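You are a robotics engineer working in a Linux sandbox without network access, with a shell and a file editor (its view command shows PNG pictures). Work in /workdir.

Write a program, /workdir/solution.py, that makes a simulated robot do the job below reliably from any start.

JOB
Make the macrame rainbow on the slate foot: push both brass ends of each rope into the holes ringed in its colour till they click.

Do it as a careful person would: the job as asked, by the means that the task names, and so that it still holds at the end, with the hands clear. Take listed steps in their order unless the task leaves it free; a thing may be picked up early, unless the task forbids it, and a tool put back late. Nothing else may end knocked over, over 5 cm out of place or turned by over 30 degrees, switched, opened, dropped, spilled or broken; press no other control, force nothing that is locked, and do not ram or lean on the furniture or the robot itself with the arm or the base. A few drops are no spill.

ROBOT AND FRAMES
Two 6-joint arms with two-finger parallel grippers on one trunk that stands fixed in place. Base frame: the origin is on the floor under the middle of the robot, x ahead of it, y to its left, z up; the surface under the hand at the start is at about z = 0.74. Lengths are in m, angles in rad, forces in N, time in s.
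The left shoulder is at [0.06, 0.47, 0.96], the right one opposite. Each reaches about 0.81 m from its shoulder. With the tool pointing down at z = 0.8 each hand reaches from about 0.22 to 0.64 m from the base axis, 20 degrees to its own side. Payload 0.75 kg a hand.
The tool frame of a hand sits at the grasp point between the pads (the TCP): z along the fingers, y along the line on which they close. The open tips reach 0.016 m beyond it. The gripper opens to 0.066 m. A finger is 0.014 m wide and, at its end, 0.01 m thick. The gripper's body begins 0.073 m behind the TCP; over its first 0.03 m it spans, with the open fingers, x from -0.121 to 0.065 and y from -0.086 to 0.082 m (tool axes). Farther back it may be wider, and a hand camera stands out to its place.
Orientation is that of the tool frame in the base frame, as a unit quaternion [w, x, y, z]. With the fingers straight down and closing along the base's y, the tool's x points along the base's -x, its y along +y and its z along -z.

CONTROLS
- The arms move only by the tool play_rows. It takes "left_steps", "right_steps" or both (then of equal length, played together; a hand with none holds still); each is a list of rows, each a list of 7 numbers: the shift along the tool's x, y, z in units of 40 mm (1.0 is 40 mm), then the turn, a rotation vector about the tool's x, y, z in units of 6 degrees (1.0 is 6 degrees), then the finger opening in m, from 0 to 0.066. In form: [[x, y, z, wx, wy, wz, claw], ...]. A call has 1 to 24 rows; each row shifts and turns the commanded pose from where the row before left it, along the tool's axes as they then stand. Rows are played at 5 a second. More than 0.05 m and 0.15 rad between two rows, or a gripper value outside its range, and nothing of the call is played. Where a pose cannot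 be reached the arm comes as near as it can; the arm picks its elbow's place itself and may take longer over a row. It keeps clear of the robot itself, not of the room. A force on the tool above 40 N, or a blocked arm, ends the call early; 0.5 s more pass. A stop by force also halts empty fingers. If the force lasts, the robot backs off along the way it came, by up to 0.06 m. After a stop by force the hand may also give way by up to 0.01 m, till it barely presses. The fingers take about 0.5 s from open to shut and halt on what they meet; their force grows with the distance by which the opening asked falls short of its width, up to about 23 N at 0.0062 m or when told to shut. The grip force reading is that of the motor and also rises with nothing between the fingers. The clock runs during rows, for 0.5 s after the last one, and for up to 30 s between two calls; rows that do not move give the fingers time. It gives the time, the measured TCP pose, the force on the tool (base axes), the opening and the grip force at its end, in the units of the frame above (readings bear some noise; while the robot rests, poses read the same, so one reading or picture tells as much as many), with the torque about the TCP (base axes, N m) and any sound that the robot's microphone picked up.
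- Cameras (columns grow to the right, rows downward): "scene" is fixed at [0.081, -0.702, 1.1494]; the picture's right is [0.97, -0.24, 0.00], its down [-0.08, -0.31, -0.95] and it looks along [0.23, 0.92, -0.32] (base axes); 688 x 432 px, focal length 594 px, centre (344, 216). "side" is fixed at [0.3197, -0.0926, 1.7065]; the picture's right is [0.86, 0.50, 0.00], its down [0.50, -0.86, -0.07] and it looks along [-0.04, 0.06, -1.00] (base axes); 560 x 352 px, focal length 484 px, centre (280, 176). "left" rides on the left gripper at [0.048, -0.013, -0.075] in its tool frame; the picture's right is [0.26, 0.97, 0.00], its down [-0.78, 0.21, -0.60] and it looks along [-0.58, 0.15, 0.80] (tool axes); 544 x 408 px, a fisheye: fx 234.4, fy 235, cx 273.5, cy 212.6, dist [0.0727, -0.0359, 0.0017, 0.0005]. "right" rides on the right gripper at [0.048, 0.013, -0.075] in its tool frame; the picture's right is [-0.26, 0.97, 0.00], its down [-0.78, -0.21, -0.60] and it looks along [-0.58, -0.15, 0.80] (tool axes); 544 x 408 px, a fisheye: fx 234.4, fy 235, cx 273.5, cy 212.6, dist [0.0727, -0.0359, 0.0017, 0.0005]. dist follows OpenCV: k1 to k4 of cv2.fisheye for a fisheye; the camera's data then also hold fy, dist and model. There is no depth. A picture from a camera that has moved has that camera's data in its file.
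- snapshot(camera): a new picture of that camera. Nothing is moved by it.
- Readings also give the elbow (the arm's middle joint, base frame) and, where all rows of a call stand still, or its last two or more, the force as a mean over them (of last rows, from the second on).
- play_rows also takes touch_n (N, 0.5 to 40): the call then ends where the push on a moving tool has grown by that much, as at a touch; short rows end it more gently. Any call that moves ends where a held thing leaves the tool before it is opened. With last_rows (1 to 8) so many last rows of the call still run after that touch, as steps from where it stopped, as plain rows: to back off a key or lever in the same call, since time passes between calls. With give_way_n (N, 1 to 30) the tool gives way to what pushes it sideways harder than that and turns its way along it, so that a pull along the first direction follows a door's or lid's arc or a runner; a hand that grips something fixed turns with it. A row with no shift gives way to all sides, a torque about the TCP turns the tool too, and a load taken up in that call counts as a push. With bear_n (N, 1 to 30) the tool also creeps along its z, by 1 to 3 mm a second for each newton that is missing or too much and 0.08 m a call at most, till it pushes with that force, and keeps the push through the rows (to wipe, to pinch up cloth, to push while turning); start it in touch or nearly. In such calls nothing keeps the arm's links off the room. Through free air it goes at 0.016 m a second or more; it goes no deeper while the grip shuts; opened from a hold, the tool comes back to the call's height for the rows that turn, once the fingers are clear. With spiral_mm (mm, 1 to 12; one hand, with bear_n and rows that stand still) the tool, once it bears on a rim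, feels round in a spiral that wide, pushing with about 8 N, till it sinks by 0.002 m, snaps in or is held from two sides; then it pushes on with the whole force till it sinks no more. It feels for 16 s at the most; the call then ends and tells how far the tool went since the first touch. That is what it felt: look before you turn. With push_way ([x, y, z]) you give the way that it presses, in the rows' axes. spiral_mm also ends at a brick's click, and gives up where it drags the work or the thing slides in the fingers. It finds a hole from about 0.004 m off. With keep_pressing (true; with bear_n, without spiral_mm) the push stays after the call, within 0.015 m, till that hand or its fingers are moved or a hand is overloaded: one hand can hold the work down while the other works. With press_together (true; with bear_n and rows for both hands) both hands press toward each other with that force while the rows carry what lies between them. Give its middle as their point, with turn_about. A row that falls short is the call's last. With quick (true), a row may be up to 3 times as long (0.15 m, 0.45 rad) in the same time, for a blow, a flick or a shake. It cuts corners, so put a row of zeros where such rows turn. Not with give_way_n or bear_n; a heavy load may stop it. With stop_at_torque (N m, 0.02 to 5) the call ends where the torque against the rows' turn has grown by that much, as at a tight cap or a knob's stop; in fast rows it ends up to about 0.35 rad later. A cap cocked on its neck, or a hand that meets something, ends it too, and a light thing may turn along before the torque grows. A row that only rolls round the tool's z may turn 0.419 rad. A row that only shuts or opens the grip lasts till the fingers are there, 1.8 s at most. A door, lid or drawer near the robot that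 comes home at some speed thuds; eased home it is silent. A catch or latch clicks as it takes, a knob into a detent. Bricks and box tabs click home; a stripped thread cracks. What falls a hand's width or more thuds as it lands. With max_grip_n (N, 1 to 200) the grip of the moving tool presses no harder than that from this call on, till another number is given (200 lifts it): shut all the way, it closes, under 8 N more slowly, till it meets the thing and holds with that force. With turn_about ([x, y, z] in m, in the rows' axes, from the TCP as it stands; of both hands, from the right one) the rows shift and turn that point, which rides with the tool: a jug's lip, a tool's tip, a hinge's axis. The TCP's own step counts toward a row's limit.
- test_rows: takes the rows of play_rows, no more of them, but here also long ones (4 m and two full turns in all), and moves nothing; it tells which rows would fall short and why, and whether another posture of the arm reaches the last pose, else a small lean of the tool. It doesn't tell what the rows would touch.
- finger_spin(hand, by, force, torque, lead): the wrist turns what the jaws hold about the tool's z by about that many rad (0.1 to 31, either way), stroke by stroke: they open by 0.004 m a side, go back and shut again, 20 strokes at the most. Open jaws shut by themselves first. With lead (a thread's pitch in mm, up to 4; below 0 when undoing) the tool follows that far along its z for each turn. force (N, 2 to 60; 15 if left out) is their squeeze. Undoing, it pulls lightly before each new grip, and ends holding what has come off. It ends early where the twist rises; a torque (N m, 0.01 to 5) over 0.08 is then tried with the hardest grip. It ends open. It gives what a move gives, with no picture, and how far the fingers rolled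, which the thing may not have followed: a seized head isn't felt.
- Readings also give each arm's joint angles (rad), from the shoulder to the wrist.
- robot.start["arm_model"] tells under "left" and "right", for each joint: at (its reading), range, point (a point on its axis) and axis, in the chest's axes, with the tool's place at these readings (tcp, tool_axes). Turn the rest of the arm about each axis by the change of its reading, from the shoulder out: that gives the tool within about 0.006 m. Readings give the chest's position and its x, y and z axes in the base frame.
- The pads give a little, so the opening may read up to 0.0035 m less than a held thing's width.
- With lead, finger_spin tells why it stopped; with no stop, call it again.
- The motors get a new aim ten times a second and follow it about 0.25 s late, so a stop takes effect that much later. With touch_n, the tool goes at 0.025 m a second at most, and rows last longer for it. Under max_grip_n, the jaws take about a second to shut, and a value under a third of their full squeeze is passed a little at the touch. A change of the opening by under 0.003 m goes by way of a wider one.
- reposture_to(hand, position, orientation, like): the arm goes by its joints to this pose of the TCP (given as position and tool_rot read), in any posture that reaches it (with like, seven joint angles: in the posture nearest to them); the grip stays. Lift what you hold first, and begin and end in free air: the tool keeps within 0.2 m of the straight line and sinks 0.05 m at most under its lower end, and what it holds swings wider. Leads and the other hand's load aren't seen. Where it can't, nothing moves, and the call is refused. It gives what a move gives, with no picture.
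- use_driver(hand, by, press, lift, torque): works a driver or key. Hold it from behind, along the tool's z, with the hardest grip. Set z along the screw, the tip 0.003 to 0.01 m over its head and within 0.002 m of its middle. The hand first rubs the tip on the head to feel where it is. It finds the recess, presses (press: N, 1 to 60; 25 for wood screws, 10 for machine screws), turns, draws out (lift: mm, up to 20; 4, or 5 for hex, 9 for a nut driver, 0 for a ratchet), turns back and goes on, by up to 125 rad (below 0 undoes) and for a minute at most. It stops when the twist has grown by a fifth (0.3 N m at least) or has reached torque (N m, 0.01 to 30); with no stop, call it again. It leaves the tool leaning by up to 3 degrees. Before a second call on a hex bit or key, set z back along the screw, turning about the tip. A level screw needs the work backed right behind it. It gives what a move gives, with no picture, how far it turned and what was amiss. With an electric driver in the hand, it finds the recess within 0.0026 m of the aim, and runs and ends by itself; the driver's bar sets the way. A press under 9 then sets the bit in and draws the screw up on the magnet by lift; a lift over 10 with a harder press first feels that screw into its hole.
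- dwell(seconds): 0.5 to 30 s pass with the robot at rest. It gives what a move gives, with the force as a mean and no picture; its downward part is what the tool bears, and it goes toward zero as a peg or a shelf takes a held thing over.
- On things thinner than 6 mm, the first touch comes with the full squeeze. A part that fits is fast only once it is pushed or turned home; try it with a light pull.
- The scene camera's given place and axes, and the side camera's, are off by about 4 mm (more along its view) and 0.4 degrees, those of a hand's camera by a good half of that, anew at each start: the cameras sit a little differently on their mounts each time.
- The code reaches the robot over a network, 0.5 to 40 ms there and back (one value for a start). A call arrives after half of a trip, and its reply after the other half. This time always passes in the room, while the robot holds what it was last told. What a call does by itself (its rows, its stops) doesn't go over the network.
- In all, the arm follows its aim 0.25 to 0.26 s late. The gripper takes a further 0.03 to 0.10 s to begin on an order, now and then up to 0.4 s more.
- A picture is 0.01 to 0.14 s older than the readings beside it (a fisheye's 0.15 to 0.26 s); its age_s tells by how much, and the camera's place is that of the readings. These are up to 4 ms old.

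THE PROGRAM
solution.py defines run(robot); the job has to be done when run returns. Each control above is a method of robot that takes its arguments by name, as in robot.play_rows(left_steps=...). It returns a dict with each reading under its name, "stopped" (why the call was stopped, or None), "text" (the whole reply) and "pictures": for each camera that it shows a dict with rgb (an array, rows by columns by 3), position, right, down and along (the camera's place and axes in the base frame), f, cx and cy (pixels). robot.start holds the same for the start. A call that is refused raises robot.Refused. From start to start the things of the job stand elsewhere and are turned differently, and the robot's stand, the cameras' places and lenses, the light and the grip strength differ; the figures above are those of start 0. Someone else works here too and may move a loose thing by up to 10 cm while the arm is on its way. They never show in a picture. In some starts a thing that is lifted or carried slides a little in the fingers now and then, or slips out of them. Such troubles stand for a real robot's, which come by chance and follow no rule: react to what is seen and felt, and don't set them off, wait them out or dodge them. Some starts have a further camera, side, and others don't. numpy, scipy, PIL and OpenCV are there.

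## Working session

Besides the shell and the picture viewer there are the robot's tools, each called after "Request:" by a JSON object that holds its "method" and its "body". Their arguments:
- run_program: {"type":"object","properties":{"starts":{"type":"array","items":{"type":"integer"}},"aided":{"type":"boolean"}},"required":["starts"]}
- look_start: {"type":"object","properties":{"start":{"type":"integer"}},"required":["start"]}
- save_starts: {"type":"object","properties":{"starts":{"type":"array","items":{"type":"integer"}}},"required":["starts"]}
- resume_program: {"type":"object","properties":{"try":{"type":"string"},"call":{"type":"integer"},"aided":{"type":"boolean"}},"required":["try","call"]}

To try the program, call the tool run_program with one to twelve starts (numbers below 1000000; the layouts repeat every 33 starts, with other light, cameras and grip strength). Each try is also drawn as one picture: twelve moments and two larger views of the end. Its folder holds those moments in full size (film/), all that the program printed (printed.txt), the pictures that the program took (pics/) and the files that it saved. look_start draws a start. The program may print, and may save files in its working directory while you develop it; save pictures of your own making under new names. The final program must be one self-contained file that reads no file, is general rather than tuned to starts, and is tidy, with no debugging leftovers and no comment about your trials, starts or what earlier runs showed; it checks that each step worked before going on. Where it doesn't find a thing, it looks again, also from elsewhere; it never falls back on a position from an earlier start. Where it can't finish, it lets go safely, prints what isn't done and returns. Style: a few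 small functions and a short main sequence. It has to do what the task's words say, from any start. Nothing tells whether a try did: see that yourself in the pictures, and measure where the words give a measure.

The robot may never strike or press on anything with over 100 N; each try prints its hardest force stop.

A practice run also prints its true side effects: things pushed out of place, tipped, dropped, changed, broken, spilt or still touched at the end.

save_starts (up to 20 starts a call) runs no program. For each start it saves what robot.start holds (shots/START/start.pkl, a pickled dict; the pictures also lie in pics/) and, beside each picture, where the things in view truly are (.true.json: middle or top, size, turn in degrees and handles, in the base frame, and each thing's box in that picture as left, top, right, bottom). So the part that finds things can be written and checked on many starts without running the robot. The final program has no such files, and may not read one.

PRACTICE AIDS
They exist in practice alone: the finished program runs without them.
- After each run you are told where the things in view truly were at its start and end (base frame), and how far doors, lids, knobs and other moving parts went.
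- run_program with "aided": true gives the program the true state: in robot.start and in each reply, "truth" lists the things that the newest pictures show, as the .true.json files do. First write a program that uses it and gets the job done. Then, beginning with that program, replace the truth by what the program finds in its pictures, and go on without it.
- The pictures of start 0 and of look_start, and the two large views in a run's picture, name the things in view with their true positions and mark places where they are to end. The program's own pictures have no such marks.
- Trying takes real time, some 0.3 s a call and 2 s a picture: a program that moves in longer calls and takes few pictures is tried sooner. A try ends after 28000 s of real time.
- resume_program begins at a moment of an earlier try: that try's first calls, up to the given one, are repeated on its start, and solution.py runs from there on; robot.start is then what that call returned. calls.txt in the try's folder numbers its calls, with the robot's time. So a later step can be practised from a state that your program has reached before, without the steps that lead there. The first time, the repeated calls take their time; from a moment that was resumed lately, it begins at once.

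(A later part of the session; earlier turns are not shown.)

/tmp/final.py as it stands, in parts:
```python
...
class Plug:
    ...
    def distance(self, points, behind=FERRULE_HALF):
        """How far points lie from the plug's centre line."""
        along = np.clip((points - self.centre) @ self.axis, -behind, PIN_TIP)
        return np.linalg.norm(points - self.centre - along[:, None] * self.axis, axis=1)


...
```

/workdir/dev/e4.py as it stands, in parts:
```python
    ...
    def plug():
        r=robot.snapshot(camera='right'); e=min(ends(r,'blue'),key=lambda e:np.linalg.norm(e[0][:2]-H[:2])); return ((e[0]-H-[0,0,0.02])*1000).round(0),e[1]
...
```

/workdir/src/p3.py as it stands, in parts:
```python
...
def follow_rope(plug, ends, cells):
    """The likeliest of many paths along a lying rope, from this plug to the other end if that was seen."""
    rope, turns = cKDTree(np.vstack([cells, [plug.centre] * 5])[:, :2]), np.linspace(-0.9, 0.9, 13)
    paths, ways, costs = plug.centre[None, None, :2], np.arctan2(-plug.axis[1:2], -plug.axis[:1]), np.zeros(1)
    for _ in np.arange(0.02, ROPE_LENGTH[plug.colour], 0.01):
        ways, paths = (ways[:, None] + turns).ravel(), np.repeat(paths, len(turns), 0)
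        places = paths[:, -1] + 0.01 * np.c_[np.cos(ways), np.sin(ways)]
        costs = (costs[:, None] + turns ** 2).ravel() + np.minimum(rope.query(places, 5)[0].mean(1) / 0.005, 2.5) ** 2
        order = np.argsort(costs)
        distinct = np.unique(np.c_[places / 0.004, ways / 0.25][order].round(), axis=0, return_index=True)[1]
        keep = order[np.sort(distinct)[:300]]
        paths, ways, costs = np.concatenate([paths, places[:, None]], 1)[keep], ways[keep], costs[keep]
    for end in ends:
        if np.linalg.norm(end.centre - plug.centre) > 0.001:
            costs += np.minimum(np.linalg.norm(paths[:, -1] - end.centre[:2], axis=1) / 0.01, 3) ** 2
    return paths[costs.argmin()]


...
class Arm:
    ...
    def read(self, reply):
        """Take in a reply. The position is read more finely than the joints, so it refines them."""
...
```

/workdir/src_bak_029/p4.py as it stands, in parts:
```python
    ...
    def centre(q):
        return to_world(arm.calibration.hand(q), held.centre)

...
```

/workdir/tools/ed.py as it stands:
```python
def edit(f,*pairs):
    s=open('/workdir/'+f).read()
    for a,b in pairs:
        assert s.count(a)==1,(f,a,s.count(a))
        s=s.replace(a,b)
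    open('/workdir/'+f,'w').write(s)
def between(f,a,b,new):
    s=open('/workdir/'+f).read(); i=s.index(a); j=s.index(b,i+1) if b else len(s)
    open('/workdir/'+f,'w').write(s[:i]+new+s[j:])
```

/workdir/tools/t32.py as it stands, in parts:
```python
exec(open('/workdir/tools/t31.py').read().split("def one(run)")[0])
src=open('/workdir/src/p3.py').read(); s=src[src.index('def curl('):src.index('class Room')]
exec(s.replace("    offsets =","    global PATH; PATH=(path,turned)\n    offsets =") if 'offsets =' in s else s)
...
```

```bash
cd /workdir; cat src/p1.py src/p2.py
```

```text
"""Plug the three ropes of a macrame rainbow into its slate foot, outermost first.

The right hand does the work, guided by its own camera. Every sight of the foot also
calibrates the arm, whose readings alone are too coarse for a 6 mm pin.
"""
import collections
import contextlib
import copy
import functools

import cv2
import numpy as np
from scipy.sparse.csgraph import connected_components
from scipy.spatial import cKDTree
from scipy.spatial.transform import Rotation

# The work. The foot's frame lies in the middle of its top, with y along the row of holes.
TABLE, FOOT_TOP = 0.74, 0.772
FOOT_HALF = np.array([0.0375, 0.13, 0.016])
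HOLE_OFFSET = {"red": 0.092, "yellow": 0.064, "blue": 0.036}
ROPE_LENGTH = {"red": 0.37, "yellow": 0.3, "blue": 0.19}
RING_RADIUS = 0.012
# A plug is placed by the middle of its ferrule and the direction of its pin.
FERRULE_RADIUS, FERRULE_HALF, PIN_RADIUS, PIN_TIP = 0.0075, 0.013, 0.003, 0.027

# The right arm.
SHOULDER = np.array([0.06, -0.47, 0.96])
UPPER_ARM, FOREARM, HAND, ELBOW_BEND = 0.30594, 0.3, 0.1997, 0.1974
JOINT_LOW = np.array([-3.054, -1.815, 0.035, -3.054, -1.833, -3.054])
JOINT_HIGH = np.array([3.054, 1.222, 3.107, 3.054, 2.199, 3.054])
FINGER_TIP, WIDE_OPEN = 0.0165, 0.066
FINGER_COLOUR = np.array([47.3, 42.6, 38.8])
PLATFORM, PLATFORM_HALF = np.array([-0.1, 0, 0.807]), np.array([0.275, 0.8, 0.043])  # the arms stand on it
X, Y, Z = np.eye(3)


# ---------------------------------------------------------------- geometry

def unit(v):
    return v / (np.linalg.norm(v, axis=-1, keepdims=True) + 1e-12)


def pose(position=(0, 0, 0), axes=np.eye(3)):
    result = np.eye(4)
    result[:3, :3], result[:3, 3] = axes, position
    return result


def turn(vector):
    return cv2.Rodrigues(np.asarray(vector, float))[0]


def twist(six):
    return pose(six[:3], turn(six[3:]))


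def twist_between(first, second):
    step = np.linalg.solve(first, second)
    return np.r_[step[:3, 3], Rotation.from_matrix(step[:3, :3]).as_rotvec()]


def to_world(frame, points):
    return points @ frame[:3, :3].T + frame[:3, 3]


def to_local(frame, points):
    return (points - frame[:3, 3]) @ frame[:3, :3]


def leaning(heading, tilt):
    """Tool axes with the fingers tilted from straight down towards a heading, camera below."""
    return turn(Z * heading) @ turn(Y * (np.pi - tilt))


def grid(*ticks):
    return np.stack(np.meshgrid(*ticks, indexing="ij"), -1).reshape(-1, len(ticks))


def in_parts(function, rows, size):
    """Apply a function to so many rows at a time, which bounds the memory it needs."""
    return np.concatenate([function(part) for part in np.array_split(rows, len(rows) // size + 1)])


def slopes(function, at, step=1e-5):
    """The derivative of a function, with one last axis for its arguments."""
    base = function(at)
    return np.stack([(function(at + step * d) - base) / step for d in np.eye(len(at))], -1)


def forward(q):
    plane = turn(Z * q[0])
    forearm = plane @ turn(Y * (q[1] + q[2]))
    tool = forearm @ turn(Z * q[3]) @ turn(Y * q[4]) @ turn(Z * q[5])
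    upper = plane @ turn(Y * (q[1] + ELBOW_BEND))
    return pose(SHOULDER + upper[:, 2] * UPPER_ARM + forearm[:, 2] * FOREARM + tool[:, 2] * HAND, tool)


def within_limits(q, margin=0.08):
    return np.all((q > JOINT_LOW + margin) & (q < JOINT_HIGH - margin))


def inverse(tool, wrist=1):
    """Joint angles for a tool pose with the wrist bent one way (1) or the other (-1), or None."""
    reach = tool[:3, 3] - tool[:3, 2] * HAND - SHOULDER
    length = np.linalg.norm(reach)
    if not 0.15 < length < UPPER_ARM + FOREARM - 0.002:
        return None
    azimuth, pitch = np.arctan2(reach[1], reach[0]), np.arccos(reach[2] / length)
    upper = pitch - np.arccos((UPPER_ARM ** 2 + length ** 2 - FOREARM ** 2) / (2 * UPPER_ARM * length))
    fore = pitch + np.arccos((FOREARM ** 2 + length ** 2 - UPPER_ARM ** 2) / (2 * FOREARM * length))
    m = (turn(Z * azimuth) @ turn(Y * fore)).T @ tool[:3, :3]
    q = np.array([azimuth, upper - ELBOW_BEND, fore - upper + ELBOW_BEND,
                  np.arctan2(wrist * m[1, 2], wrist * m[0, 2]), wrist * np.arccos(np.clip(m[2, 2], -1, 1)),
                  np.arctan2(wrist * m[2, 1], -wrist * m[2, 0])])
    return q if within_limits(q, 0) else None


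def finger_points(opening, side):
    """Points on one wedge-shaped finger, in the tool frame."""
    back, across, out = grid(np.r_[0:0.03:0.005, 0.03:0.091:0.012], [0, 0.5, 1], [0, 1]).T
    top = np.interp(back, [0, 0.055, 0.066], [0.008, 0.018, 0.029])
    bottom = np.interp(back, [0, 0.07], [-0.002, -0.029])
    thickness = np.where(out, np.interp(back, [0, 0.017, 0.06], [0.002, 0.01, 0.028]), 0.1 * back)
    return np.c_[bottom + across * (top - bottom), side * (opening / 2 + thickness), FINGER_TIP - back]


# ---------------------------------------------------------------- pictures

def above(values, level, softness):
    return 0.5 + 0.5 * np.tanh((values - level) / (2 * softness))


def sample(image, pixels):
    """An image's values at pixel positions of any shape; zero outside."""
    flat = np.nan_to_num(pixels.reshape(-1, 2)).astype(np.float32)
    rows = np.resize(flat, (len(flat) // 1000 + 1, 1000, 2))
    return cv2.remap(image, rows, None, cv2.INTER_LINEAR).ravel()[:len(flat)].reshape(pixels.shape[:-1])


def channels(picture):
    return cv2.split(cv2.GaussianBlur(picture["rgb"].astype(np.float32), (0, 0), 0.6))


class View:
    """A picture of the hand camera, with its pose and how much each pixel looks like each material."""

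    def __init__(self, picture, tool, seat, opening):
        self.picture, self.pose = picture, tool @ seat
        r, g, b = channels(picture)
        clear = cv2.circle(np.zeros_like(r), (round(picture["cx"]), round(picture["cy"])), 258, 1, -1)
        for side in (-1, 1):
            finger = self.project(to_local(seat, finger_points(opening, side)))
            cv2.fillConvexPoly(clear, cv2.convexHull(finger.round().astype(np.int32)), 0)
        corners = PLATFORM + PLATFORM_HALF * ((1, 1, 1), (1, -1, 1), (-1, -1, 1), (-1, 1, 1))
        rim = np.vstack(np.linspace(corners, np.roll(corners, -1, 0), 60, axis=1))
        if self.pose[2, 3] > corners[0, 2] + 0.02:
            cv2.fillPoly(clear, [self.pixels(rim).round().astype(np.int32)], 0)
        warm, golden = np.log((r + 6) / (g + 6)), np.log((g + 6) / (b + 6))
        red = above(warm - np.maximum(golden - 0.3, 0), 0.45, 0.06)
        self.wood_level = float(np.median(np.r_[golden[(clear > 0) & (golden > 0.18) & (golden < 0.5)], 0.35]))
        self.goldness = cv2.morphologyEx(np.clip(golden, self.wood_level, 0.9) * (1 - red) + self.wood_level * red,
                                         cv2.MORPH_CLOSE, np.ones((3, 3)))
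        self.grey = above(-golden, -0.2, 0.05) * above(-abs(warm), -0.25, 0.04)
        looks = {"red": red, "yellow": above(self.goldness, self.wood_level + 0.2, 0.04),
                 "blue": above(-warm, 0.2, 0.05), "slate": above(-golden, -0.12, 0.05) * above(-g, -135, 10),
                 "white": self.grey * above(g, 135, 10), "wood": above(golden, 0.2, 0.04) * above(g, 55, 8)}
        self.like = {"anything": clear, **{material: clear * look for material, look in looks.items()}}

    def project(self, points):
        """Pixels of points given in the camera's frame."""
        lens, off_axis = self.picture, np.hypot(points[..., 0], points[..., 1]) + 1e-9
        angle = np.minimum(np.arctan2(off_axis, points[..., 2]), 1.5)
        scale = angle * np.polyval([*lens["dist"][::-1], 1], angle * angle) / off_axis
        return points[..., :2] * scale[..., None] * (lens["f"], lens["fy"]) + (lens["cx"] + 0.4, lens["cy"] + 0.4)

    def pixels(self, points):
        return self.project(to_local(self.pose, points))

    def shows(self, material, points):
        return sample(self.like[material], self.pixels(points))


def colour_gains(picture, seat):
    """Factors for red, green and blue that give the open fingers, and so all things, their usual colour."""
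    fingers = picture["rgb"][View(picture, np.eye(4), seat, WIDE_OPEN).like["anything"] == 0]
    return FINGER_COLOUR / fingers[(fingers[:, 1] > 15) & (fingers[:, 1] < 90)].mean(0)


@functools.lru_cache(maxsize=1)
def edge_images(view):
    """For each kind of edge: what lies inside, what lies outside, and what drops across it."""
    r, g, b = channels(view.picture)
    like, gold, dark = view.like, above(view.goldness, view.wood_level + 0.2, 0.04), above(-r, -95, 10)
    return {"red": (like["red"], view.grey, r - g), "blue": (like["blue"], view.grey, b - r),
            "yellow": (like["yellow"], view.grey, (r + g) / 2 - b), "slate": (like["slate"], like["wood"], -r),
            "brass": (gold, 1 - gold, -b), "finger": (dark, 1 - dark, -r)}


def find_edges(view, pixels, normals, materials, width):
    """How far out along each normal the edge of its material lies, and whether there is one."""
    steps = np.arange(-width - 2, width + 2.1, 0.5)
    lines = pixels[:, None] + normals[:, None] * steps[:, None]
    offsets, found = np.zeros(len(pixels)), np.zeros(len(pixels), bool)
    for material in set(materials):
        mine = materials == material
        inside, outside, level = (sample(image, lines[mine]) for image in edge_images(view)[material])
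        agrees = inside[:, :-8] * outside[:, 8:]
        drop = np.maximum(level[:, 3:-5] - level[:, 5:-3], 0)
        best = (agrees * drop * np.exp(-0.5 * (steps[4:-4] / width) ** 2))[:, 1:-1].argmax(1) + 1
        row = np.arange(len(best))
        before, peak, after = drop[row, best - 1], drop[row, best], drop[row, best + 1]
        between = np.clip(0.5 * (before - after) / np.minimum(before - 2 * peak + after, -1e-3), -1, 1)
        offsets[mine] = steps[4:-4][best] + 0.5 * between
        found[mine] = (agrees[row, best] > 0.35) & (peak > 4)
    return offsets, found


def fit_outline(view, outline, materials, prior, widest):
    """Fit a model to the picture's edges, searching ever more narrowly.

    outline(x) gives three rows of points in the camera's frame: on the model's outline, a
    little along it, and a little inside it. Returns x, its covariance and which points fit.
    """
    x, information = np.zeros(len(prior)), np.linalg.inv(prior)
    for width in [w for w in (30, 20, 12, 8, 5) if w <= widest] + [3, 2]:
        pixels, along, inside = view.project(outline(x))
        normals = unit((along - pixels)[:, ::-1] * (1, -1))
        normals *= np.sign(((pixels - inside) * normals).sum(1))[:, None]
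        offsets, found = find_edges(view, pixels, normals, materials, width)
        jacobian = slopes(lambda at: (view.project(outline(at)[0]) * normals).sum(1), x)
        start, spread = x, max(0.5, width / 4)
        for _ in range(5):
            miss = jacobian @ (x - start) - offsets
            weights = found / (spread ** 2 + miss ** 2) / 4
            covariance = np.linalg.inv(jacobian.T @ (jacobian * weights[:, None]) + information)
            x = x - covariance @ (jacobian.T @ (weights * miss) + information @ x)
    return x, covariance, found & (abs(miss) < 1)


# ---------------------------------------------------------------- the foot

def foot_outline(eye):
    """The rings and the foot's silhouette as seen from a place, both in the foot's frame."""
    rows, materials = [], []
    for colour, offset in HOLE_OFFSET.items():
        for side, angle in grid([-1, 1], np.arange(20) * np.pi / 10):
            out = np.array([np.cos(angle), np.sin(angle), 0])
            rows.append([side * offset * Y + RING_RADIUS * out + 0.0004 * Z, np.cross(out, Z), -out])
            materials.append(colour)
    eye, bevelled = eye + FOOT_HALF[2] * Z, FOOT_HALF - (0.0002, 0, 0.001)
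    for axis in range(3):
        for signs in grid([-1, 1], [-1, 1]):
            corner = np.insert(signs, axis, 0)
            if np.sum(eye * corner > FOOT_HALF) == 1:
                for t in np.arange(0.006 - FOOT_HALF[axis], FOOT_HALF[axis] - 0.004, 0.008):
                    direction = np.eye(3)[axis]
                    rows.append([corner * bevelled + t * direction - FOOT_HALF[2] * Z, direction, -corner])
                    materials.append("slate")
    points, along, inward = np.swapaxes(rows, 0, 1)
    return np.array([points, points + 1e-4 * along, points + 1e-3 * inward]), np.array(materials)


def fingertip_outline():
    """The outline of the wide-open fingertips as the hand camera sees it, in the tool frame."""
    corners = np.array([(11, 9.9, 0.2), (8.2, 0.4, 17), (-1.9, 0.2, 16.2), (-8.4, 2, -0.9)]) / 1000 + Y * WIDE_OPEN / 2
    rows = []
    for path in (corners, corners * (1, -1, 1)):
        for start, end in zip(path, path[1:]):
            for t in np.linspace(0.2, 0.8, 7):
                point = start + t * (end - start)
                rows.append([point, point + 0.01 * (end - start), point + 0.05 * (path.mean(0) - point)])
    return np.swapaxes(rows, 0, 1)


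def search_foot(view):
    """Where the row of rings best matches the picture: (x, y, yaw) and the match, 0 to 1."""
    xs, ys = np.arange(0.25, 0.72, 0.003), np.arange(-0.5, 0.3, 0.003)
    plane = grid(xs, ys, [FOOT_TOP]).reshape(len(xs), len(ys), 3)
    seen = {m: cv2.blur(view.shows(m, plane), (5, 5)) for m in (*HOLE_OFFSET, "slate")}
    marks = [(c, 0, s * d) for c, d in HOLE_OFFSET.items() for s in (-1, 1)]
    marks += [("slate", x, y) for x, y in grid([-0.025, 0.025], [-0.1, 0, 0.1])] + [("slate", 0, 0)]
    best = (None, 0)
    for yaw in np.radians(np.arange(-90, 90, 3)):
        rings, slate = 0, 0
        for material, x, y in marks:
            shift = (turn(Z * yaw) @ (x, y, 0))[:2] / 0.003
            moved = np.roll(seen[material], -shift.round().astype(int), (0, 1))
            rings, slate = (rings, slate + moved / 7) if material == "slate" else (rings + moved / 6, slate)
        match = rings * slate
        i, j = np.unravel_index(match.argmax(), match.shape)
        if match[i, j] > best[1]:
            best = (np.array([xs[i], ys[j], yaw]), match[i, j])
    return best


class Calibration:
    """A Kalman filter over the joint offsets, the camera's seat, the hand's passing error and the foot."""
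    JOINTS, SEAT, PASSING, FOOT = slice(0, 6), slice(6, 12), slice(12, 18), slice(18, 21)
    PASSING_SPREAD = np.repeat([0.0012, 0.006], 3)

    def __init__(self, mount):
        self.mount, self.x, self.q = mount, np.zeros(21), np.zeros(6)
        self.cov = np.diag(np.r_[[0.03] * 6, [0.0023] * 3, [0.003] * 3, self.PASSING_SPREAD, [1] * 3] ** 2)

    def hand(self, q, x=None):
        x = self.x if x is None else x
        return forward(q + x[self.JOINTS]) @ twist(x[self.PASSING])

    def seat(self, x=None):
        return self.mount @ twist((self.x if x is None else x)[self.SEAT])

    def foot(self, x=None):
        place = (self.x if x is None else x)[self.FOOT]
        return pose((*place[:2], FOOT_TOP), turn(Z * place[2]))

    def joints_for(self, tool, wrist):
        q = inverse(tool @ np.linalg.inv(twist(self.x[self.PASSING])), wrist)
        return None if q is None else q - self.x[self.JOINTS]

    def bring(self, q, point, place):
        """These joints with shoulder and elbow moved so that a point of the hand comes to a place, or None."""
        def miss(at):
            return to_world(self.hand(at), point) - place

        q = np.clip(q, JOINT_LOW + 0.1, JOINT_HIGH - 0.1)
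        for _ in range(5):
            q = q - np.r_[np.linalg.solve(slopes(miss, q)[:, :3], miss(q)), 0, 0, 0]
        return q if np.linalg.norm(miss(q)) < 0.002 and within_limits(q) and q[2] > ELBOW_BEND + 0.2 else None

    def seat_known(self):
        return np.trace(self.cov[6:9, 6:9]) < 0.0012 ** 2

    def foot_known(self):
        return self.cov[18, 18] < 0.5

    def moved_to(self, q):
        """The passing error is forgotten as the arm moves."""
        keep = np.ones(21)
        keep[self.PASSING] = np.exp(-0.05 - np.linalg.norm(q - self.q))
        self.x, self.cov, self.q = self.x * keep, self.cov * np.outer(keep, keep), q
        self.cov[self.PASSING, self.PASSING] += np.diag((1 - keep[self.PASSING] ** 2) * self.PASSING_SPREAD ** 2)

    def doubt_foot(self, distance):
        self.cov[self.FOOT, self.FOOT] += np.diag(np.array([distance, distance, 6 * distance]) ** 2)

    def place_foot(self, place):
        self.x[self.FOOT] = place
        self.cov[self.FOOT, :] = self.cov[:, self.FOOT] = 0
        self.doubt_foot(0.03)

    def learn(self, view, camera, points, materials, slack):
        """Update from the outline of a thing, camera(x) being the camera's pose in that thing's frame."""
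        expected = camera(self.x)
        jacobian = slopes(lambda x: twist_between(expected, camera(x)), self.x)
        prior = jacobian @ self.cov @ jacobian.T
        widest = 8 + 300 * np.sqrt(np.trace(prior[:3, :3])) / np.linalg.norm(expected[:3, 3])
        shift, posterior, fits = fit_outline(
            view, lambda x: to_local(expected @ twist(x), points), materials, prior, widest)
        if fits.sum() >= 25 and np.sum(fits & (materials != "slate")) >= 10:
            gain = self.cov @ jacobian.T @ np.linalg.inv(prior)
            for _ in range(2):
                self.x = self.x + gain @ twist_between(camera(self.x), expected @ twist(shift))
            self.cov = self.cov - (1 - slack) * gain @ (prior - posterior) @ gain.T
        view.pose = self.hand(self.q) @ self.seat()
        return fits

    def sight_fingers(self, view):
        points = fingertip_outline()
        self.learn(view, self.seat, points, np.full(points.shape[1], "finger"), 0.02)

    def sight_foot(self, view):
        """Returns how many of the 120 points on the six rings fit the picture."""
        def camera(x):
            return np.linalg.solve(self.foot(x), self.hand(self.q, x) @ self.seat(x))

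        return self.learn(view, camera, *foot_outline(camera(self.x)[:3, 3]), 0)[:120].sum()

    def track_foot(self, view):
        """Sight the foot, and search the whole picture for it if few of its rings are where they were."""
        fitting = self.sight_foot(view) if self.foot_known() else 0
        place, match = search_foot(view) if fitting < 45 else (None, 0)
        if match > 0.15:
            afresh = copy.deepcopy(self)
            afresh.place_foot(place)
            if afresh.sight_foot(view) > max(fitting + 20, 45):
                self.x, self.cov = afresh.x, afresh.cov
        view.pose = self.hand(self.q) @ self.seat()


# ---------------------------------------------------------------- the plugs

class Plug:
    def __init__(self, centre, axis, colour=None, score=0):
        self.centre, self.axis, self.colour, self.score = centre, unit(axis), colour, score

    def seen_from(self, frame):
        return Plug(to_local(frame, self.centre), self.axis @ frame[:3, :3], self.colour, self.score)

    def tip(self):
        return self.centre + PIN_TIP * self.axis

    def frame(self, sideways):
        x = unit(np.cross(sideways, self.axis))
        return pose(self.centre, np.column_stack([x, np.cross(self.axis, x), self.axis]))

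    def distance(self, points, behind=FERRULE_HALF):
        """How far points lie from the plug's centre line."""
        along = np.clip((points - self.centre) @ self.axis, -behind, PIN_TIP)
        return np.linalg.norm(points - self.centre - along[:, None] * self.axis, axis=1)


# Test points on a plug's silhouette, in mm: place along the axis, place sideways, bulge of an end
# face seen obliquely, and the outward normal (along, sideways). Ferrule, shoulders, pin, tip.
SILHOUETTE = np.array([(t, s * 7.5, 0, 0, s) for t in (-10, 0, 10) for s in (-1, 1)]
                      + [(13, s * 5.8, 4.8, 1, 0) for s in (-1, 1)]
                      + [(23, s * 3, 0, 0, s) for s in (-1, 1)] + [(24, 0, 0, 1, 0)])


def match_plugs(view, colour, centres, axes, margin):
    """For guessed plugs: how well they fit, with a rope of this colour behind, and how much this view counts."""
    ray = unit(centres - view.pose[:3, 3])
    cosine = np.sum(axes * ray, 1)[:, None]
    sine, along = np.sqrt(1 - cosine ** 2), unit(axes - cosine * ray)
    origin = view.pixels(centres)
    steps = np.stack([view.pixels(centres + 0.01 * way) - view.pixels(centres - 0.01 * way)
                      for way in (along, np.cross(ray, along))], 1) / 20

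    def at(image, t, w):
        return sample(image, origin[:, None] + np.stack(np.broadcast_arrays(t, w), -1) @ steps)

    t, w, bulge, normal_t, normal_w = SILHOUETTE.T
    t = t * sine + bulge * abs(cosine) + 3 * (w == 0)
    inner, outer = (at(view.goldness, t + m * normal_t, w + m * normal_w) for m in (-margin - 0.5, margin))
    edges = np.clip((inner - outer) / (0.5 * (inner - view.wood_level) + 0.1), 0.03, 1)
    pin = np.prod(edges[:, 8:], 1) ** (1 / 3)
    body = at(view.like["yellow"], np.array([-9, -9, 0, 0, 9, 9]) * sine, np.tile([-4, 4], 3)).mean(1)
    fit = np.sqrt(pin * body) * (0.5 * edges[:, :6].mean(1) + 0.25 * edges[:, 6:8].mean(1) + 0.25 * pin)
    behind = -13 * sine - 7.5 * abs(cosine) - np.array([1, 1, 4, 4]) - margin
    rope = at(view.like[colour], behind, np.tile([-2.5, 2.5], 2)).mean(1)
    nearness = 0.2 / np.linalg.norm(centres - view.pose[:3, 3], axis=1)
    return fit, rope, (nearness * sine[:, 0] * at(view.like["anything"], t, w).mean(1) ** 2) ** 2


def score_plugs(views, colour, centres, axes, margin):
    """The views' joint vote on guessed plugs, with a slight preference for those that lie on the table."""
    fits, ropes, counts = np.swapaxes([match_plugs(view, colour, centres, axes, margin) for view in views], 0, 1)
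    fit, rope = (np.sum(values * counts, 0) / (counts.sum(0) + 0.1) for values in (fits, ropes))
    lowest = centres[:, 2] - np.maximum(FERRULE_RADIUS * np.hypot(*axes.T[:2]) + FERRULE_HALF * abs(axes[:, 2]),
                                        -PIN_TIP * axes[:, 2])
    lying = np.exp(-((lowest - TABLE) / 0.003) ** 2 - (axes[:, 2] / 0.1) ** 2)
    return (fit * np.minimum(0.5 + 0.5 * rope, 2 * rope) * (1 + 0.06 * lying)
            - 30 * np.maximum(TABLE - 0.001 - lowest, 0))


def score_plug(views, plug):
    return score_plugs(views, plug.colour, plug.centre[None], plug.axis[None], 1.5)[0]


def refine_plug(views, plug, spread=0.003):
    """Improve a guess by drawing ever tighter clouds of guesses round the best ones."""
    random = np.random.default_rng(0)
    cloud = np.r_[plug.centre, plug.axis] + random.normal(size=(400, 6)) * np.repeat([spread, 0.15], 3)
    for margin in (2.5, 2.5, 2, 2, 1.5, 1.5, 1.5, 1.5):
        cloud[:, 3:] = unit(cloud[:, 3:])
        best = cloud[np.argsort(-score_plugs(views, plug.colour, cloud[:, :3], cloud[:, 3:], margin))[:40]]
        cloud = random.multivariate_normal(best.mean(0), 1.5 * np.cov(best.T), 400)
    plug = Plug(best[:, :3].mean(0), best[:, 3:].mean(0), plug.colour)
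    plug.score = score_plug(views, plug)
    return plug


def sidestep(view, plug, sideways):
    """How far to one side of its expected place a close view shows a plug."""
    steps = grid(np.linspace(-0.004, 0.004, 17), np.linspace(-0.003, 0.003, 7))
    centres = plug.centre + steps @ [sideways, plug.axis]
    scores = score_plugs([view], plug.colour, centres, np.tile(plug.axis, (len(steps), 1)), 1)
    return sideways * steps[scores > scores.max() - 0.06, 0].mean() * (scores.max() > 0.45)


def golden_places(views):
    """The places over the table that most views show as brass or yellow rope."""
    blurred = [cv2.blur(view.like["yellow"], (5, 5)) for view in views]

    def golden_ones(cells):
        golden = seen = 0
        for view, image in zip(views, blurred):
            pixels = view.pixels(cells)
            golden, seen = golden + sample(image, pixels), seen + sample(view.like["anything"], pixels)
        return cells[(golden > 1.2) & (golden > 0.55 * seen)]

    heights = TABLE + np.arange(0.0075, 0.13, 0.006)
    return in_parts(golden_ones, grid(np.arange(0.12, 0.68, 0.004), np.arange(-0.55, 0.25, 0.004), heights), 30000)


def guess_plugs(views, colour):
    """Many rough guesses: golden places with a short golden stub on one side and the rope on the other."""
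    number = np.arange(200)
    rise, angle = (number + 0.5) / 140 - 1, number * np.pi * (3 - np.sqrt(5))
    ways = np.c_[np.sqrt(1 - rise ** 2) * np.cos(angle), np.sqrt(1 - rise ** 2) * np.sin(angle), rise]

    def hints(cells):
        hint = np.zeros((len(cells), len(ways)), np.float32)
        for view in views:
            body, pin, beyond = (view.shows("yellow", cells[:, None] + t * ways) for t in (-0.006, 0.019, 0.034))
            hint += body * pin * (1 - beyond) * view.shows(colour, cells[:, None] - 0.022 * ways)
        return hint

    places = golden_places(views)
    place, way = np.divmod(np.argsort(-in_parts(hints, places, 150), axis=None)[:30000], len(ways))
    return places[place], ways[way]


def find_plugs(views, colour, least=0.5):
    """The plugs of one rope whose bare pins these views show, the surest first."""
    centres, axes = guess_plugs(views, colour)
    scores = score_plugs(views, colour, centres, axes, 3)
    plugs = []
    while len(scores) and scores.max() > 0.6 * least and len(plugs) < 12:
        best = scores.argmax()
        plugs.append(refine_plug(views, Plug(centres[best], axes[best], colour)))
        scores[(np.linalg.norm(centres - centres[best], axis=1) < 0.014) & (axes @ axes[best] > 0.5)] = 0
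    found = []
    for plug in sorted(plugs, key=lambda p: -p.score):
        apart = [np.linalg.norm([plug.centre - p.centre, plug.tip() - p.tip()], axis=1) for p in found]
        if plug.score > least and all(centres > 0.014 and tips > 0.008 for centres, tips in apart):
            found.append(plug)
    return found


def plug_outline(plug):
    """The outline of a plug given in the camera's frame, seen from about its side."""
    side = unit(np.cross(plug.axis, plug.centre))
    near = np.cross(plug.axis, side)
    rows = []
    # Rims: place along the axis, radius, the end they face, and the angles at which they show.
    for t, radius, end, angles in ((PIN_TIP, 0.0018, 1, (-40, -15, 15, 40)),
                                   (FERRULE_HALF, 0.0068, 1, (-66, -56, -46, -38, 38, 46, 56, 66)),
                                   (-FERRULE_HALF, 0.0068, -1, (-75, -66, 66, 75))):
        middle = plug.centre + t * plug.axis
        bulge = end * np.sign(plug.axis @ middle) * near
        rows += [[middle + radius * (np.cos(a) * bulge + np.sin(a) * side), np.cos(a) * side - np.sin(a) * bulge,
                  -end * plug.axis] for a in np.radians(angles)]
    for radius, span in ((FERRULE_RADIUS, (-0.0115, 0.0115, 20)), (PIN_RADIUS, (0.016, 0.024, 5))):
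        rows += [[plug.centre + t * plug.axis + s * radius * side, plug.axis, -s * side]
                 for t, s in grid(np.linspace(*span), [-1, 1])]
    points, along, inward = np.swapaxes(rows, 0, 1)
    return np.array([points, points + 1e-4 * along, points + 1e-3 * inward])


def measure_held(view, seat, guess, slides=(0, -0.004, 0.004)):
    """The plug between the fingers, in the tool frame; its score is the share of its outline that fits."""
    def moved(x):
        return Plug(guess.centre * (1, 0, 1) + x[:3], turn((x[3], x[4], 0)) @ (guess.axis * (1, 0, 1)), guess.colour)

    materials = np.full(plug_outline(guess).shape[1], "brass")
    prior = np.diag(np.array([0.002, 0.00005, 0.002, 0.012, 0.12]) ** 2)
    options = []
    for slide, pitch in grid(slides, [0, -0.14, 0.14]):
        start = np.r_[slide * guess.axis, 0, pitch]
        x, _, fits = fit_outline(view, lambda x: plug_outline(moved(start + x).seen_from(seat)), materials, prior, 8)
        options.append((fits.mean(), start + x))
    best = max(share for share, _ in options)
    plug = moved(np.median([x for share, x in options if share > best - 0.03], 0))
    plug.score = best
    return plug
```

```bash
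cd /workdir; cat tools/common.py; python - <<'E'
exec(open('/workdir/tools/ed.py').read())
edit('src/p3.py',("""    for end in ends:
        if np.linalg.norm(end.centre - plug.centre) > 0.001:
            costs += np.minimum(np.linalg.norm(paths[:, -1] - end.centre[:2], axis=1) / 0.01, 3) ** 2
""","""    for end in ends:
        if end is not plug:
            last = np.c_[paths[:, -1], np.full(len(paths), end.centre[2])]
            costs += 9 * (plug.distance(last, 0.06) < end.distance(last, 0.06) - 0.005)
"""))
E
time python tools/cross3.py $(cd runs; ls -d 033_* 034_* 035_* 036_* 054_* 058_*)
```

```text
import pickle,time,sys,glob,os
exec(''.join(open(f).read() for f in sorted(glob.glob('/workdir/src/p?.py'))))
sys.path.insert(0,'/workdir/tools'); from mont import mont
np.set_printoptions(precision=3,suppress=True,linewidth=200)
def load(run):
    L=pickle.load(open(f'/workdir/runs/{run}/log.pkl','rb'))
    for l in L:
        if l['cam']['rgb'].ndim<3: l['cam']['rgb']=cv2.imdecode(l['cam']['rgb'],1)
    return L
def mkview(l):
    return View(l['cam'],l['pose']@np.linalg.inv(l['seat']),l['seat'],max(l['op'],0))
def truths(Ls,foot):
    """true plugs (centres in my frame) from log entries"""
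    T={}; ft=None
    for l in Ls:
        for t in l['truth'] or []:
            if 'brass' in t['name']: T[(t['name'],tuple(np.round(t['centre'],2)))]=t
            if 'slate' in t['name']: ft=t
    Ft=pose(np.array(ft['centre'])+[0,0,0.016],turn(Z*np.radians((ft['yaw']+180)%180-90)))
    M=foot@np.linalg.inv(Ft)
    return [(t['name'].split()[0],to_world(M,np.array(t['centre'])),t['tilt']) for t in T.values()]
def draw(v,plugs,im=None):
    im=v.picture['rgb'][...,::-1].copy() if im is None else im
    for p in plugs:
        a,b=v.pixels(np.array([p.centre-0.013*p.axis,p.tip()])); c={'red':(0,0,255),'blue':(255,80,0),'yellow':(0,255,0)}.get(p.colour,(255,255,255))
        cv2.line(im,tuple((a*4).astype(int)),tuple((b*4).astype(int)),c,1,cv2.LINE_AA,2); cv2.circle(im,tuple((b*4).astype(int)),6,c,-1,cv2.LINE_AA,2)
    return im
274
red [0.033 0.039 0.05  0.1  ]
yellow [0.014 0.022 0.029 0.036]
blue [0.036 0.039 0.042 0.043]
38
real	2m13.330s
user	4m20.355s
sys	0m2.971s
```

View /workdir/view/a.png

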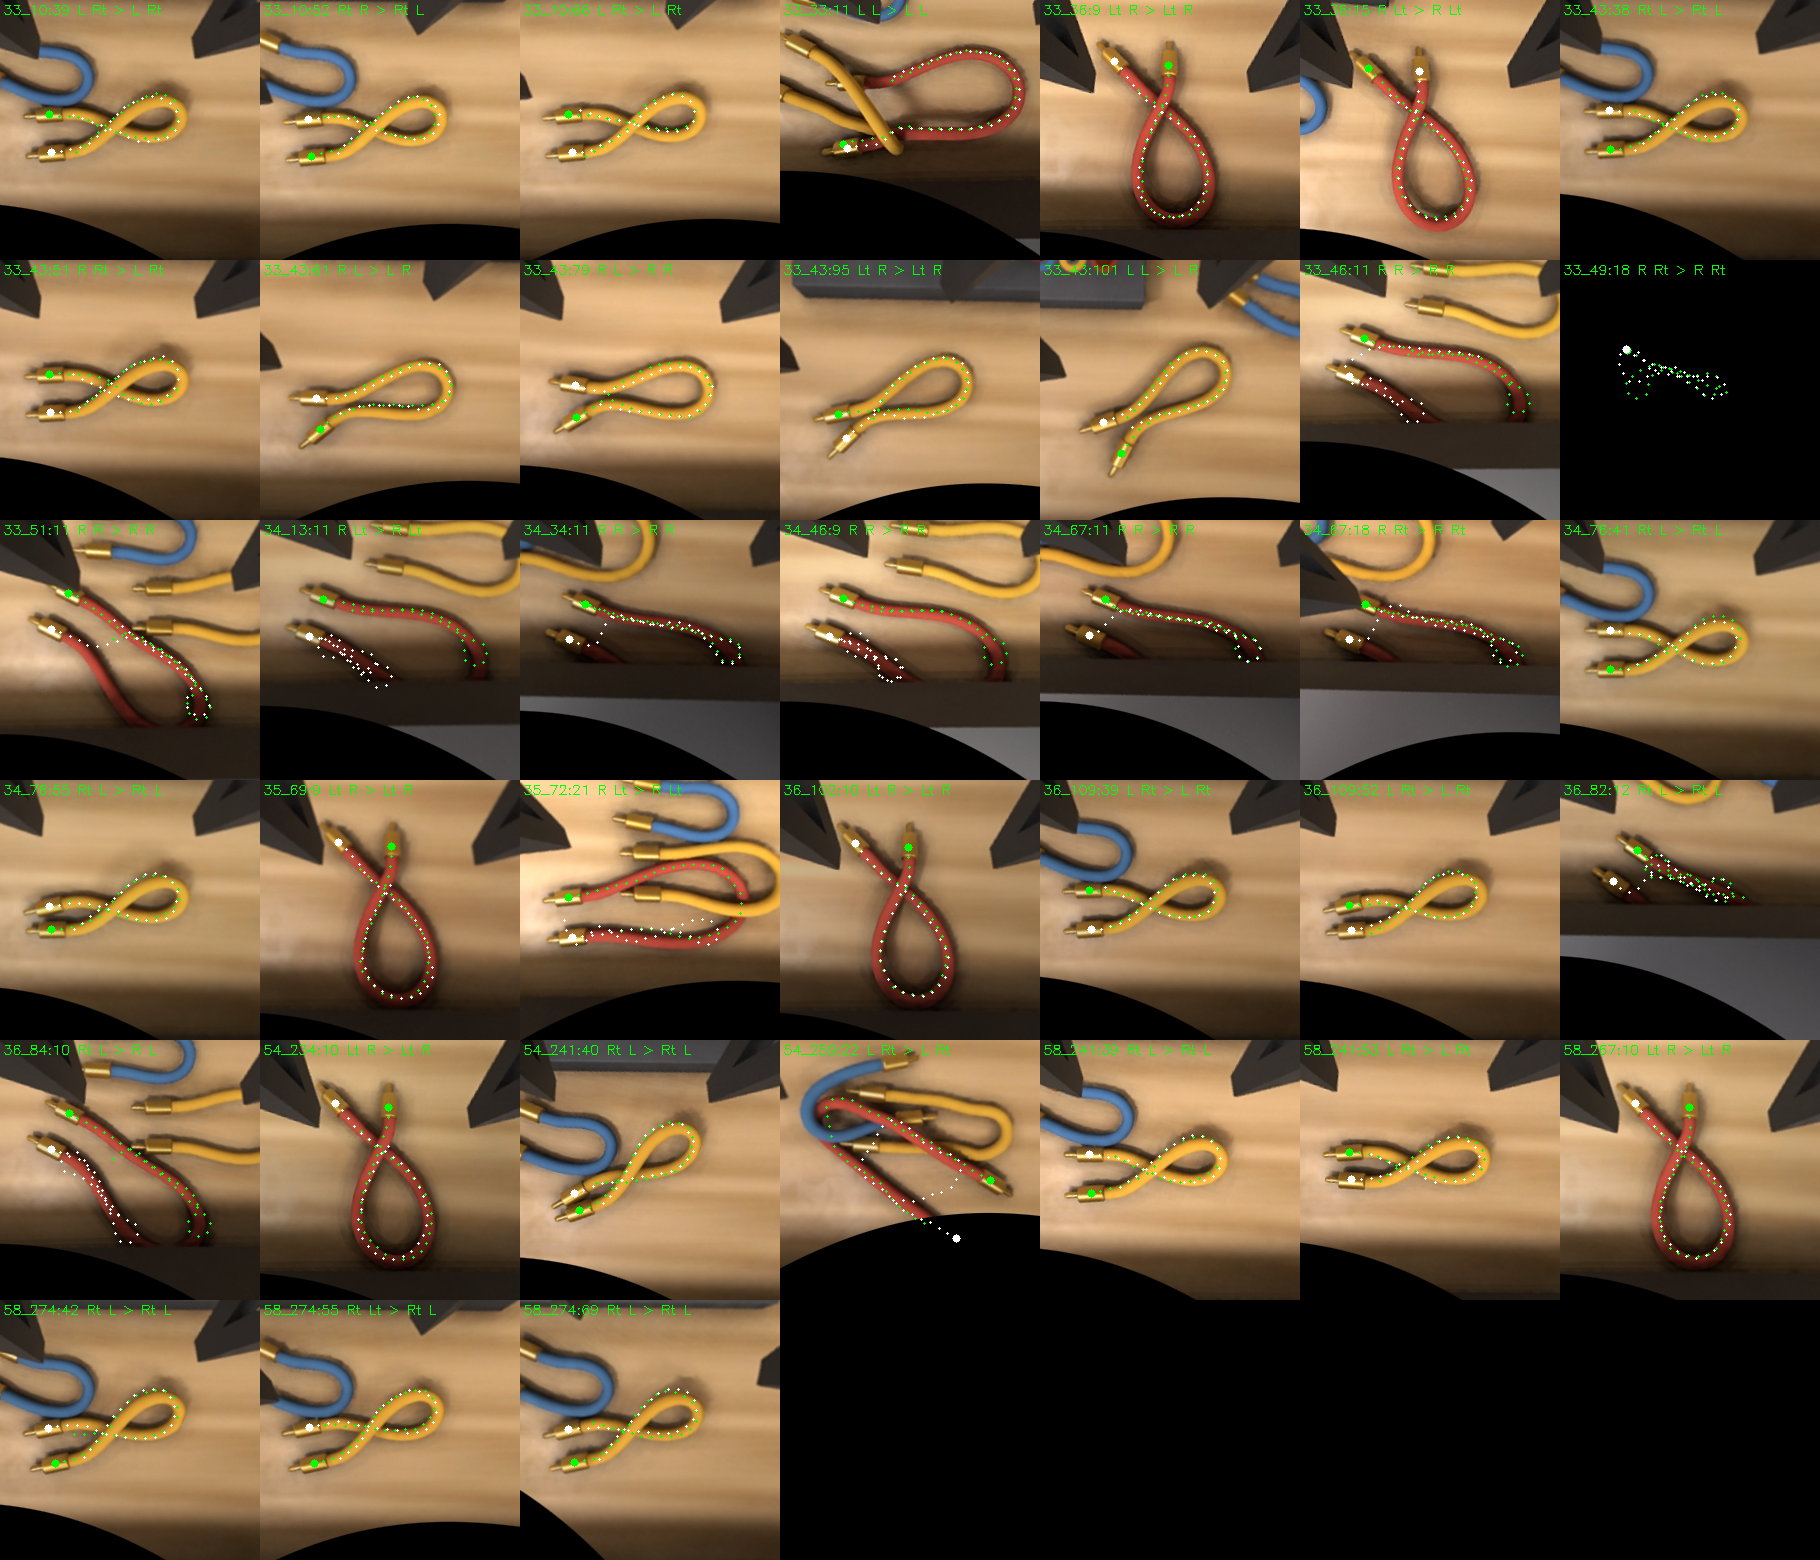

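```bash
cd /workdir; cat tools/trouble.sh tools/brief.sh tools/press.sh; ls runs | tail -14; grep -h "PRESS\|press \|press_again" runs/058_start241/trace.txt | head -70
```

```text
#!/bin/bash
# troubles of runs, each with the view number that follows
for r in "$@"; do echo "#### $r"; grep -A3 "rope: \|Error\|Not done" /workdir/runs/$r/trace.txt | grep "rope: \|Error\|Not done\|recover" | sed -e 's/ recover.*//; s/ rope:/:/' | tr '\n' ' ' | cut -c1-900; echo; done
#!/bin/bash
# key events of runs
for r in "$@"; do echo "#### $r"; grep -v "^$\|glide\|settle\|check_hold\|push_home OK\|survey_foot\|snap\|bear F" /workdir/runs/$r/trace.txt | sed -e 's/ ([0-9.]*s)$//; s/\[ /[/g; s/\. / /g; s/\.\]/]/g' | tr -s ' ' | cut -c1-170; done
#!/bin/bash
for r in "$@"; do echo "${r##*start}: $(grep 'PRESS\|rope:' /workdir/runs/$r/trace.txt | awk '/PRESS/{ if($2=="start") printf "[%s %s %s ", $3,$4,$5; else if ($NF=="SNAP") printf "%s %s SNAP", $2,$5; else if ($2~/^after/) printf " %s] ", $4; else if ($2~/^back/) printf "FAIL %s %s] ",$4,$5; next} {printf "<%s> ", substr($0,index($0,":")+2,24)}' | sed 's/<the pin sticks in its ho>/S/g')"; done
057_start455
057_start488
058_start241
058_start253
058_start267
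058_start268
058_start269
058_start270
058_start271
058_start272
058_start273
058_start274
058_start275
058_start290
   PRESS start B90 z786 t4 foot([0.461, -0.052], -90.0, 0) d-0.0/0.0/0.0 r0.0/0.0 F[4, 3, 3] T[-0.08, -0.26, -0.08]
   PRESS p4 l0.20 z785 t5 foot([0.461, -0.052], -90.0, 0) d-0.1/-0.1/1.9 r-0.1/0.3 F[1, 0, 9] T[-0.17, -0.17, -0.05]
   PRESS p8 l0.18 z785 t5 foot([0.461, -0.052], -90.0, 0) d-0.1/-0.2/1.9 r-0.2/0.5 F[1, 0, 11] T[-0.14, 0.03, 0.01]
   PRESS p12 l0.18 z784 t5 foot([0.461, -0.052], -90.0, 0) d-0.3/-0.3/2.4 r-0.6/0.7 F[0, -1, 14] T[-0.13, 0.03, 0.0]
   PRESS p15 l0.15 z784 t5 foot([0.461, -0.052], -90.0, 0) d-0.3/-0.4/2.8 r-0.7/0.8 F[1, -3, 16] T[-0.12, -0.03, 0.09]
   PRESS p18 l0.16 z783 t6 foot([0.461, -0.052], -90.0, 0) d-0.1/-0.4/3.5 r-0.7/1.1 F[1, -6, 20] T[-0.14, -0.06, 0.13]
   PRESS p21 l0.19 z783 t6 foot([0.461, -0.052], -90.0, 0) d-0.1/-0.6/3.7 r-0.7/1.7 F[4, -1, 19] T[-0.19, -0.14, -0.06]
   PRESS rock2.0:21 l0.18 z782 t6 foot([0.461, -0.052], -90.0, 0) d-0.5/-0.2/4.7 r0.4/1.9 F[6, -3, 21] T[-0.28, -0.71, -0.15]
   PRESS rock2.1:21 l0.12 z782 t8 foot([0.461, -0.052], -90.0, 0) d-1.1/-1.1/5.2 r-0.5/4.4 F[7, -2, 23] T[-0.25, -0.11, 0.02]
   PRESS rock2.2:21 l0.01 z782 t8 foot([0.461, -0.052], -90.0, 0) d-1.3/-0.5/5.4 r-1.7/2.6 F[5, -5, 24] T[-0.08, -0.09, 0.19]
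   PRESS rock2.3:21 l-0.02 z779 t6 foot([0.461, -0.052], -90.0, 0) d-1.8/0.3/8.9 r0.3/0.1 F[4, -4, 21] T[-0.12, -0.69, -0.1] SNAP
   PRESS after15 l-0.09 z779 t5 foot([0.461, -0.052], -90.0, 0) d-1.5/0.3/8.9 r1.6/-0.1 F[6, -1, 17] T[-0.17, -0.69, -0.13]
[131 133s v23] press True depth 14.3
   PRESS start B270 z788 t4 foot([0.461, -0.052], -90.0, 0) d0.0/-0.0/-0.0 r-0.0/0.0 F[-2, -10, 5] T[0.08, -0.05, 0.09]
   PRESS p4 l0.20 z787 t4 foot([0.461, -0.052], -90.0, 0) d0.0/0.1/0.2 r-0.1/0.0 F[-1, -3, 7] T[0.02, 0.07, 0.03]
   PRESS p8 l0.20 z785 t4 foot([0.461, -0.052], -90.0, 0) d0.0/0.1/2.8 r-0.5/0.0 F[-2, -6, 9] T[-0.11, 0.09, 0.03]
   PRESS p12 l0.20 z784 t4 foot([0.461, -0.052], -90.0, 0) d-0.0/-0.1/4.0 r-1.1/0.4 F[-1, -2, 11] T[-0.15, 0.11, 0.02]
   PRESS p15 l0.19 z783 t4 foot([0.461, -0.052], -90.0, 0) d-0.3/-0.1/4.9 r-1.7/0.7 F[-1, -2, 14] T[-0.16, 0.11, 0.01]
   PRESS p18 l0.15 z782 t4 foot([0.461, -0.052], -90.0, 0) d-0.3/-0.2/6.0 r-2.0/1.0 F[0, -4, 17] T[-0.2, -0.09, 0.03]
   PRESS p21 l0.15 z778 t3 foot([0.461, -0.052], -90.0, 0) d-0.4/-0.4/9.9 r-2.4/2.1 F[4, 3, 17] T[-0.14, -0.06, -0.27] SNAP
   PRESS after15 l0.14 z778 t3 foot([0.461, -0.052], -90.0, 0) d-0.5/-0.5/9.8 r-2.4/2.2 F[6, 6, 16] T[-0.12, -0.32, -0.12]
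[194 205s v31] press True depth 13.8
   PRESS start A z787 t1 foot([0.461, -0.052], -90.0, 0) d0.0/-0.0/-0.0 r-0.0/0.0 F[-2, -4, 8] T[0.1, -0.08, 0.06]
   PRESS p4 l0.20 z786 t1 foot([0.461, -0.052], -90.0, 0) d-0.3/0.2/1.1 r0.1/-0.0 F[1, -3, 6] T[0.07, -0.11, -0.03]
   PRESS p8 l0.15 z783 t1 foot([0.461, -0.052], -90.0, 0) d-0.0/0.4/3.9 r-0.3/-0.1 F[-2, -4, 9] T[-0.12, 0.07, 0.02]
   PRESS start NR z783 t1 foot([0.461, -0.052], -90.0, 0) d0.0/0.0/-0.0 r-0.0/0.0 F[-1, -2, 0] T[-0.05, -0.02, 0.01]
   PRESS p4 l0.20 z783 t1 foot([0.461, -0.052], -90.0, 0) d-0.0/0.1/0.3 r-0.5/0.4 F[-6, -6, 10] T[-0.13, 0.24, 0.04]
   PRESS p8 l0.19 z783 t1 foot([0.461, -0.052], -90.0, 0) d-0.1/-0.1/0.4 r-0.7/0.7 F[-4, -5, 10] T[-0.17, 0.26, 0.02]
   PRESS p12 l0.19 z780 t0 foot([0.461, -0.052], -90.0, 0) d-0.3/-0.2/3.0 r-1.3/0.9 F[-2, -4, 10] T[-0.3, -0.19, -0.1]
   PRESS p15 l0.15 z778 t1 foot([0.461, -0.052], -90.0, 0) d-0.3/-0.2/5.5 r-1.6/1.2 F[-6, -8, 18] T[-0.26, 0.24, 0.11] SNAP
   PRESS after15 l0.16 z778 t1 foot([0.461, -0.052], -90.0, 0) d-0.5/-0.3/5.5 r-1.9/1.5 F[2, -1, 14] T[-0.33, -0.04, -0.14]
[364 407s v63] press True depth 17.1
[371 425s v63] press_again OK (57.3s)
   PRESS start B180 z786 t4 foot([0.472, -0.034], -83.0, 0) d0.0/-0.0/0.0 r-0.0/-0.0 F[0, -4, 6] T[0.09, 0.04, 0.11]
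   PRESS p4 l0.20 z785 t4 foot([0.472, -0.034], -83.0, 0) d-0.1/-0.3/0.9 r-0.2/-0.0 F[0, -6, 7] T[0.07, 0.01, 0.08]
   PRESS p8 l0.19 z785 t5 foot([0.472, -0.034], -83.0, 0) d-0.1/-0.3/1.1 r-0.4/0.0 F[-2, -5, 10] T[-0.08, 0.12, 0.06]
   PRESS p12 l0.19 z784 t5 foot([0.472, -0.034], -83.0, 0) d-0.1/-0.1/1.7 r-0.9/0.2 F[-2, -6, 13] T[-0.16, 0.16, 0.1]
   PRESS p15 l0.18 z783 t4 foot([0.472, -0.034], -83.0, 0) d0.2/0.2/3.0 r-1.4/0.3 F[-4, -9, 16] T[-0.15, 0.18, 0.07]
   PRESS p18 l0.23 z783 t4 foot([0.472, -0.034], -83.0, 0) d0.3/-0.2/3.5 r-1.9/1.0 F[-1, -3, 16] T[-0.19, 0.03, -0.12]
   PRESS p21 l0.25 z782 t4 foot([0.472, -0.034], -83.0, 0) d0.5/0.1/4.3 r-2.3/1.4 F[1, -3, 19] T[-0.18, 0.03, -0.08]
   PRESS rock2.0:21 l0.28 z778 t4 foot([0.472, -0.034], -83.0, 0) d-0.0/-0.3/8.0 r-1.1/1.5 F[3, -1, 17] T[-0.11, -0.42, -0.09] SNAP
   PRESS after15 l0.19 z778 t3 foot([0.472, -0.034], -83.0, 0) d0.2/-0.4/8.1 r-0.6/1.9 F[7, 3, 16] T[-0.12, -0.39, -0.15]
[442 488s v73] press True depth 14.1
   PRESS start B0 z787 t3 foot([0.472, -0.034], -83.0, 0) d-0.0/-0.0/-0.0 r0.0/-0.0 F[2, -1, 4] T[0.12, -0.35, 0.03]
   PRESS p4 l0.20 z787 t3 foot([0.472, -0.034], -83.0, 0) d0.0/0.0/0.2 r-0.0/0.2 F[2, 2, 7] T[-0.1, -0.17, -0.03]
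   PRESS p8 l0.20 z785 t3 foot([0.472, -0.034], -83.0, 0) d0.1/-0.3/2.8 r-0.1/0.5 F[1, 0, 9] T[-0.06, -0.08, -0.03]
   PRESS p12 l0.22 z783 t2 foot([0.472, -0.034], -83.0, 0) d0.0/-0.3/4.6 r-0.7/0.8 F[1, -1, 12] T[-0.06, -0.07, 0.01]
   PRESS p15 l0.20 z782 t2 foot([0.472, -0.034], -83.0, 0) d-0.2/-0.4/5.4 r-1.4/1.2 F[5, 4, 12] T[-0.04, -0.21, -0.1]
   PRESS p18 l0.16 z778 t2 foot([0.472, -0.034], -83.0, 0) d-0.1/-0.3/9.0 r-1.4/1.3 F[2, -2, 15] T[-0.12, -0.46, -0.04] SNAP
   PRESS after15 l0.18 z778 t1 foot([0.472, -0.034], -83.0, 0) d-0.5/-0.3/9.1 r-1.1/1.6 F[6, 4, 14] T[-0.01, -0.48, 0.04]
[541 601s v89] press True depth 13.8
   PRESS start B270 z787 t4 foot([0.472, -0.034], -83.0, 0) d0.0/-0.0/-0.0 r0.0/-0.0 F[-2, -5, 4] T[0.1, -0.12, 0.11]
   PRESS p4 l0.20 z787 t4 foot([0.472, -0.034], -83.0, 0) d0.0/0.1/0.4 r-0.1/-0.2 F[-1, -3, 7] T[0.04, -0.03, 0.06]
   PRESS p8 l0.21 z785 t4 foot([0.472, -0.034], -83.0, 0) d0.3/0.3/3.1 r-0.4/-0.2 F[-1, -2, 8] T[-0.05, 0.01, 0.0]
   PRESS p12 l0.25 z784 t4 foot([0.472, -0.034], -83.0, 0) d0.8/-0.1/3.9 r-0.9/0.2 F[1, 0, 10] T[-0.15, -0.22, -0.13]
   PRESS p15 l0.34 z783 t3 foot([0.472, -0.034], -83.0, 0) d0.9/-0.1/4.9 r-1.4/0.5 F[4, 3, 12] T[-0.12, -0.16, -0.1]
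   PRESS p18 l0.35 z782 t4 foot([0.472, -0.034], -83.0, 0) d-0.1/-0.3/6.0 r-1.7/0.9 F[5, 4, 16] T[-0.16, -0.27, -0.18]
   PRESS p21 l0.18 z778 t5 foot([0.472, -0.034], -83.0, 0) d-1.1/-0.2/10.6 r-1.2/1.5 F[6, 4, 18] T[-0.1, -0.24, -0.18] SNAP
   PRESS after15 l0.02 z778 t6 foot([0.472, -0.034], -83.0, 0) d-2.7/-0.5/12.6 r-0.3/1.2 F[5, 0, 16] T[-0.03, -0.44, -0.06]
[654 730s v107] press True depth 17.2
```

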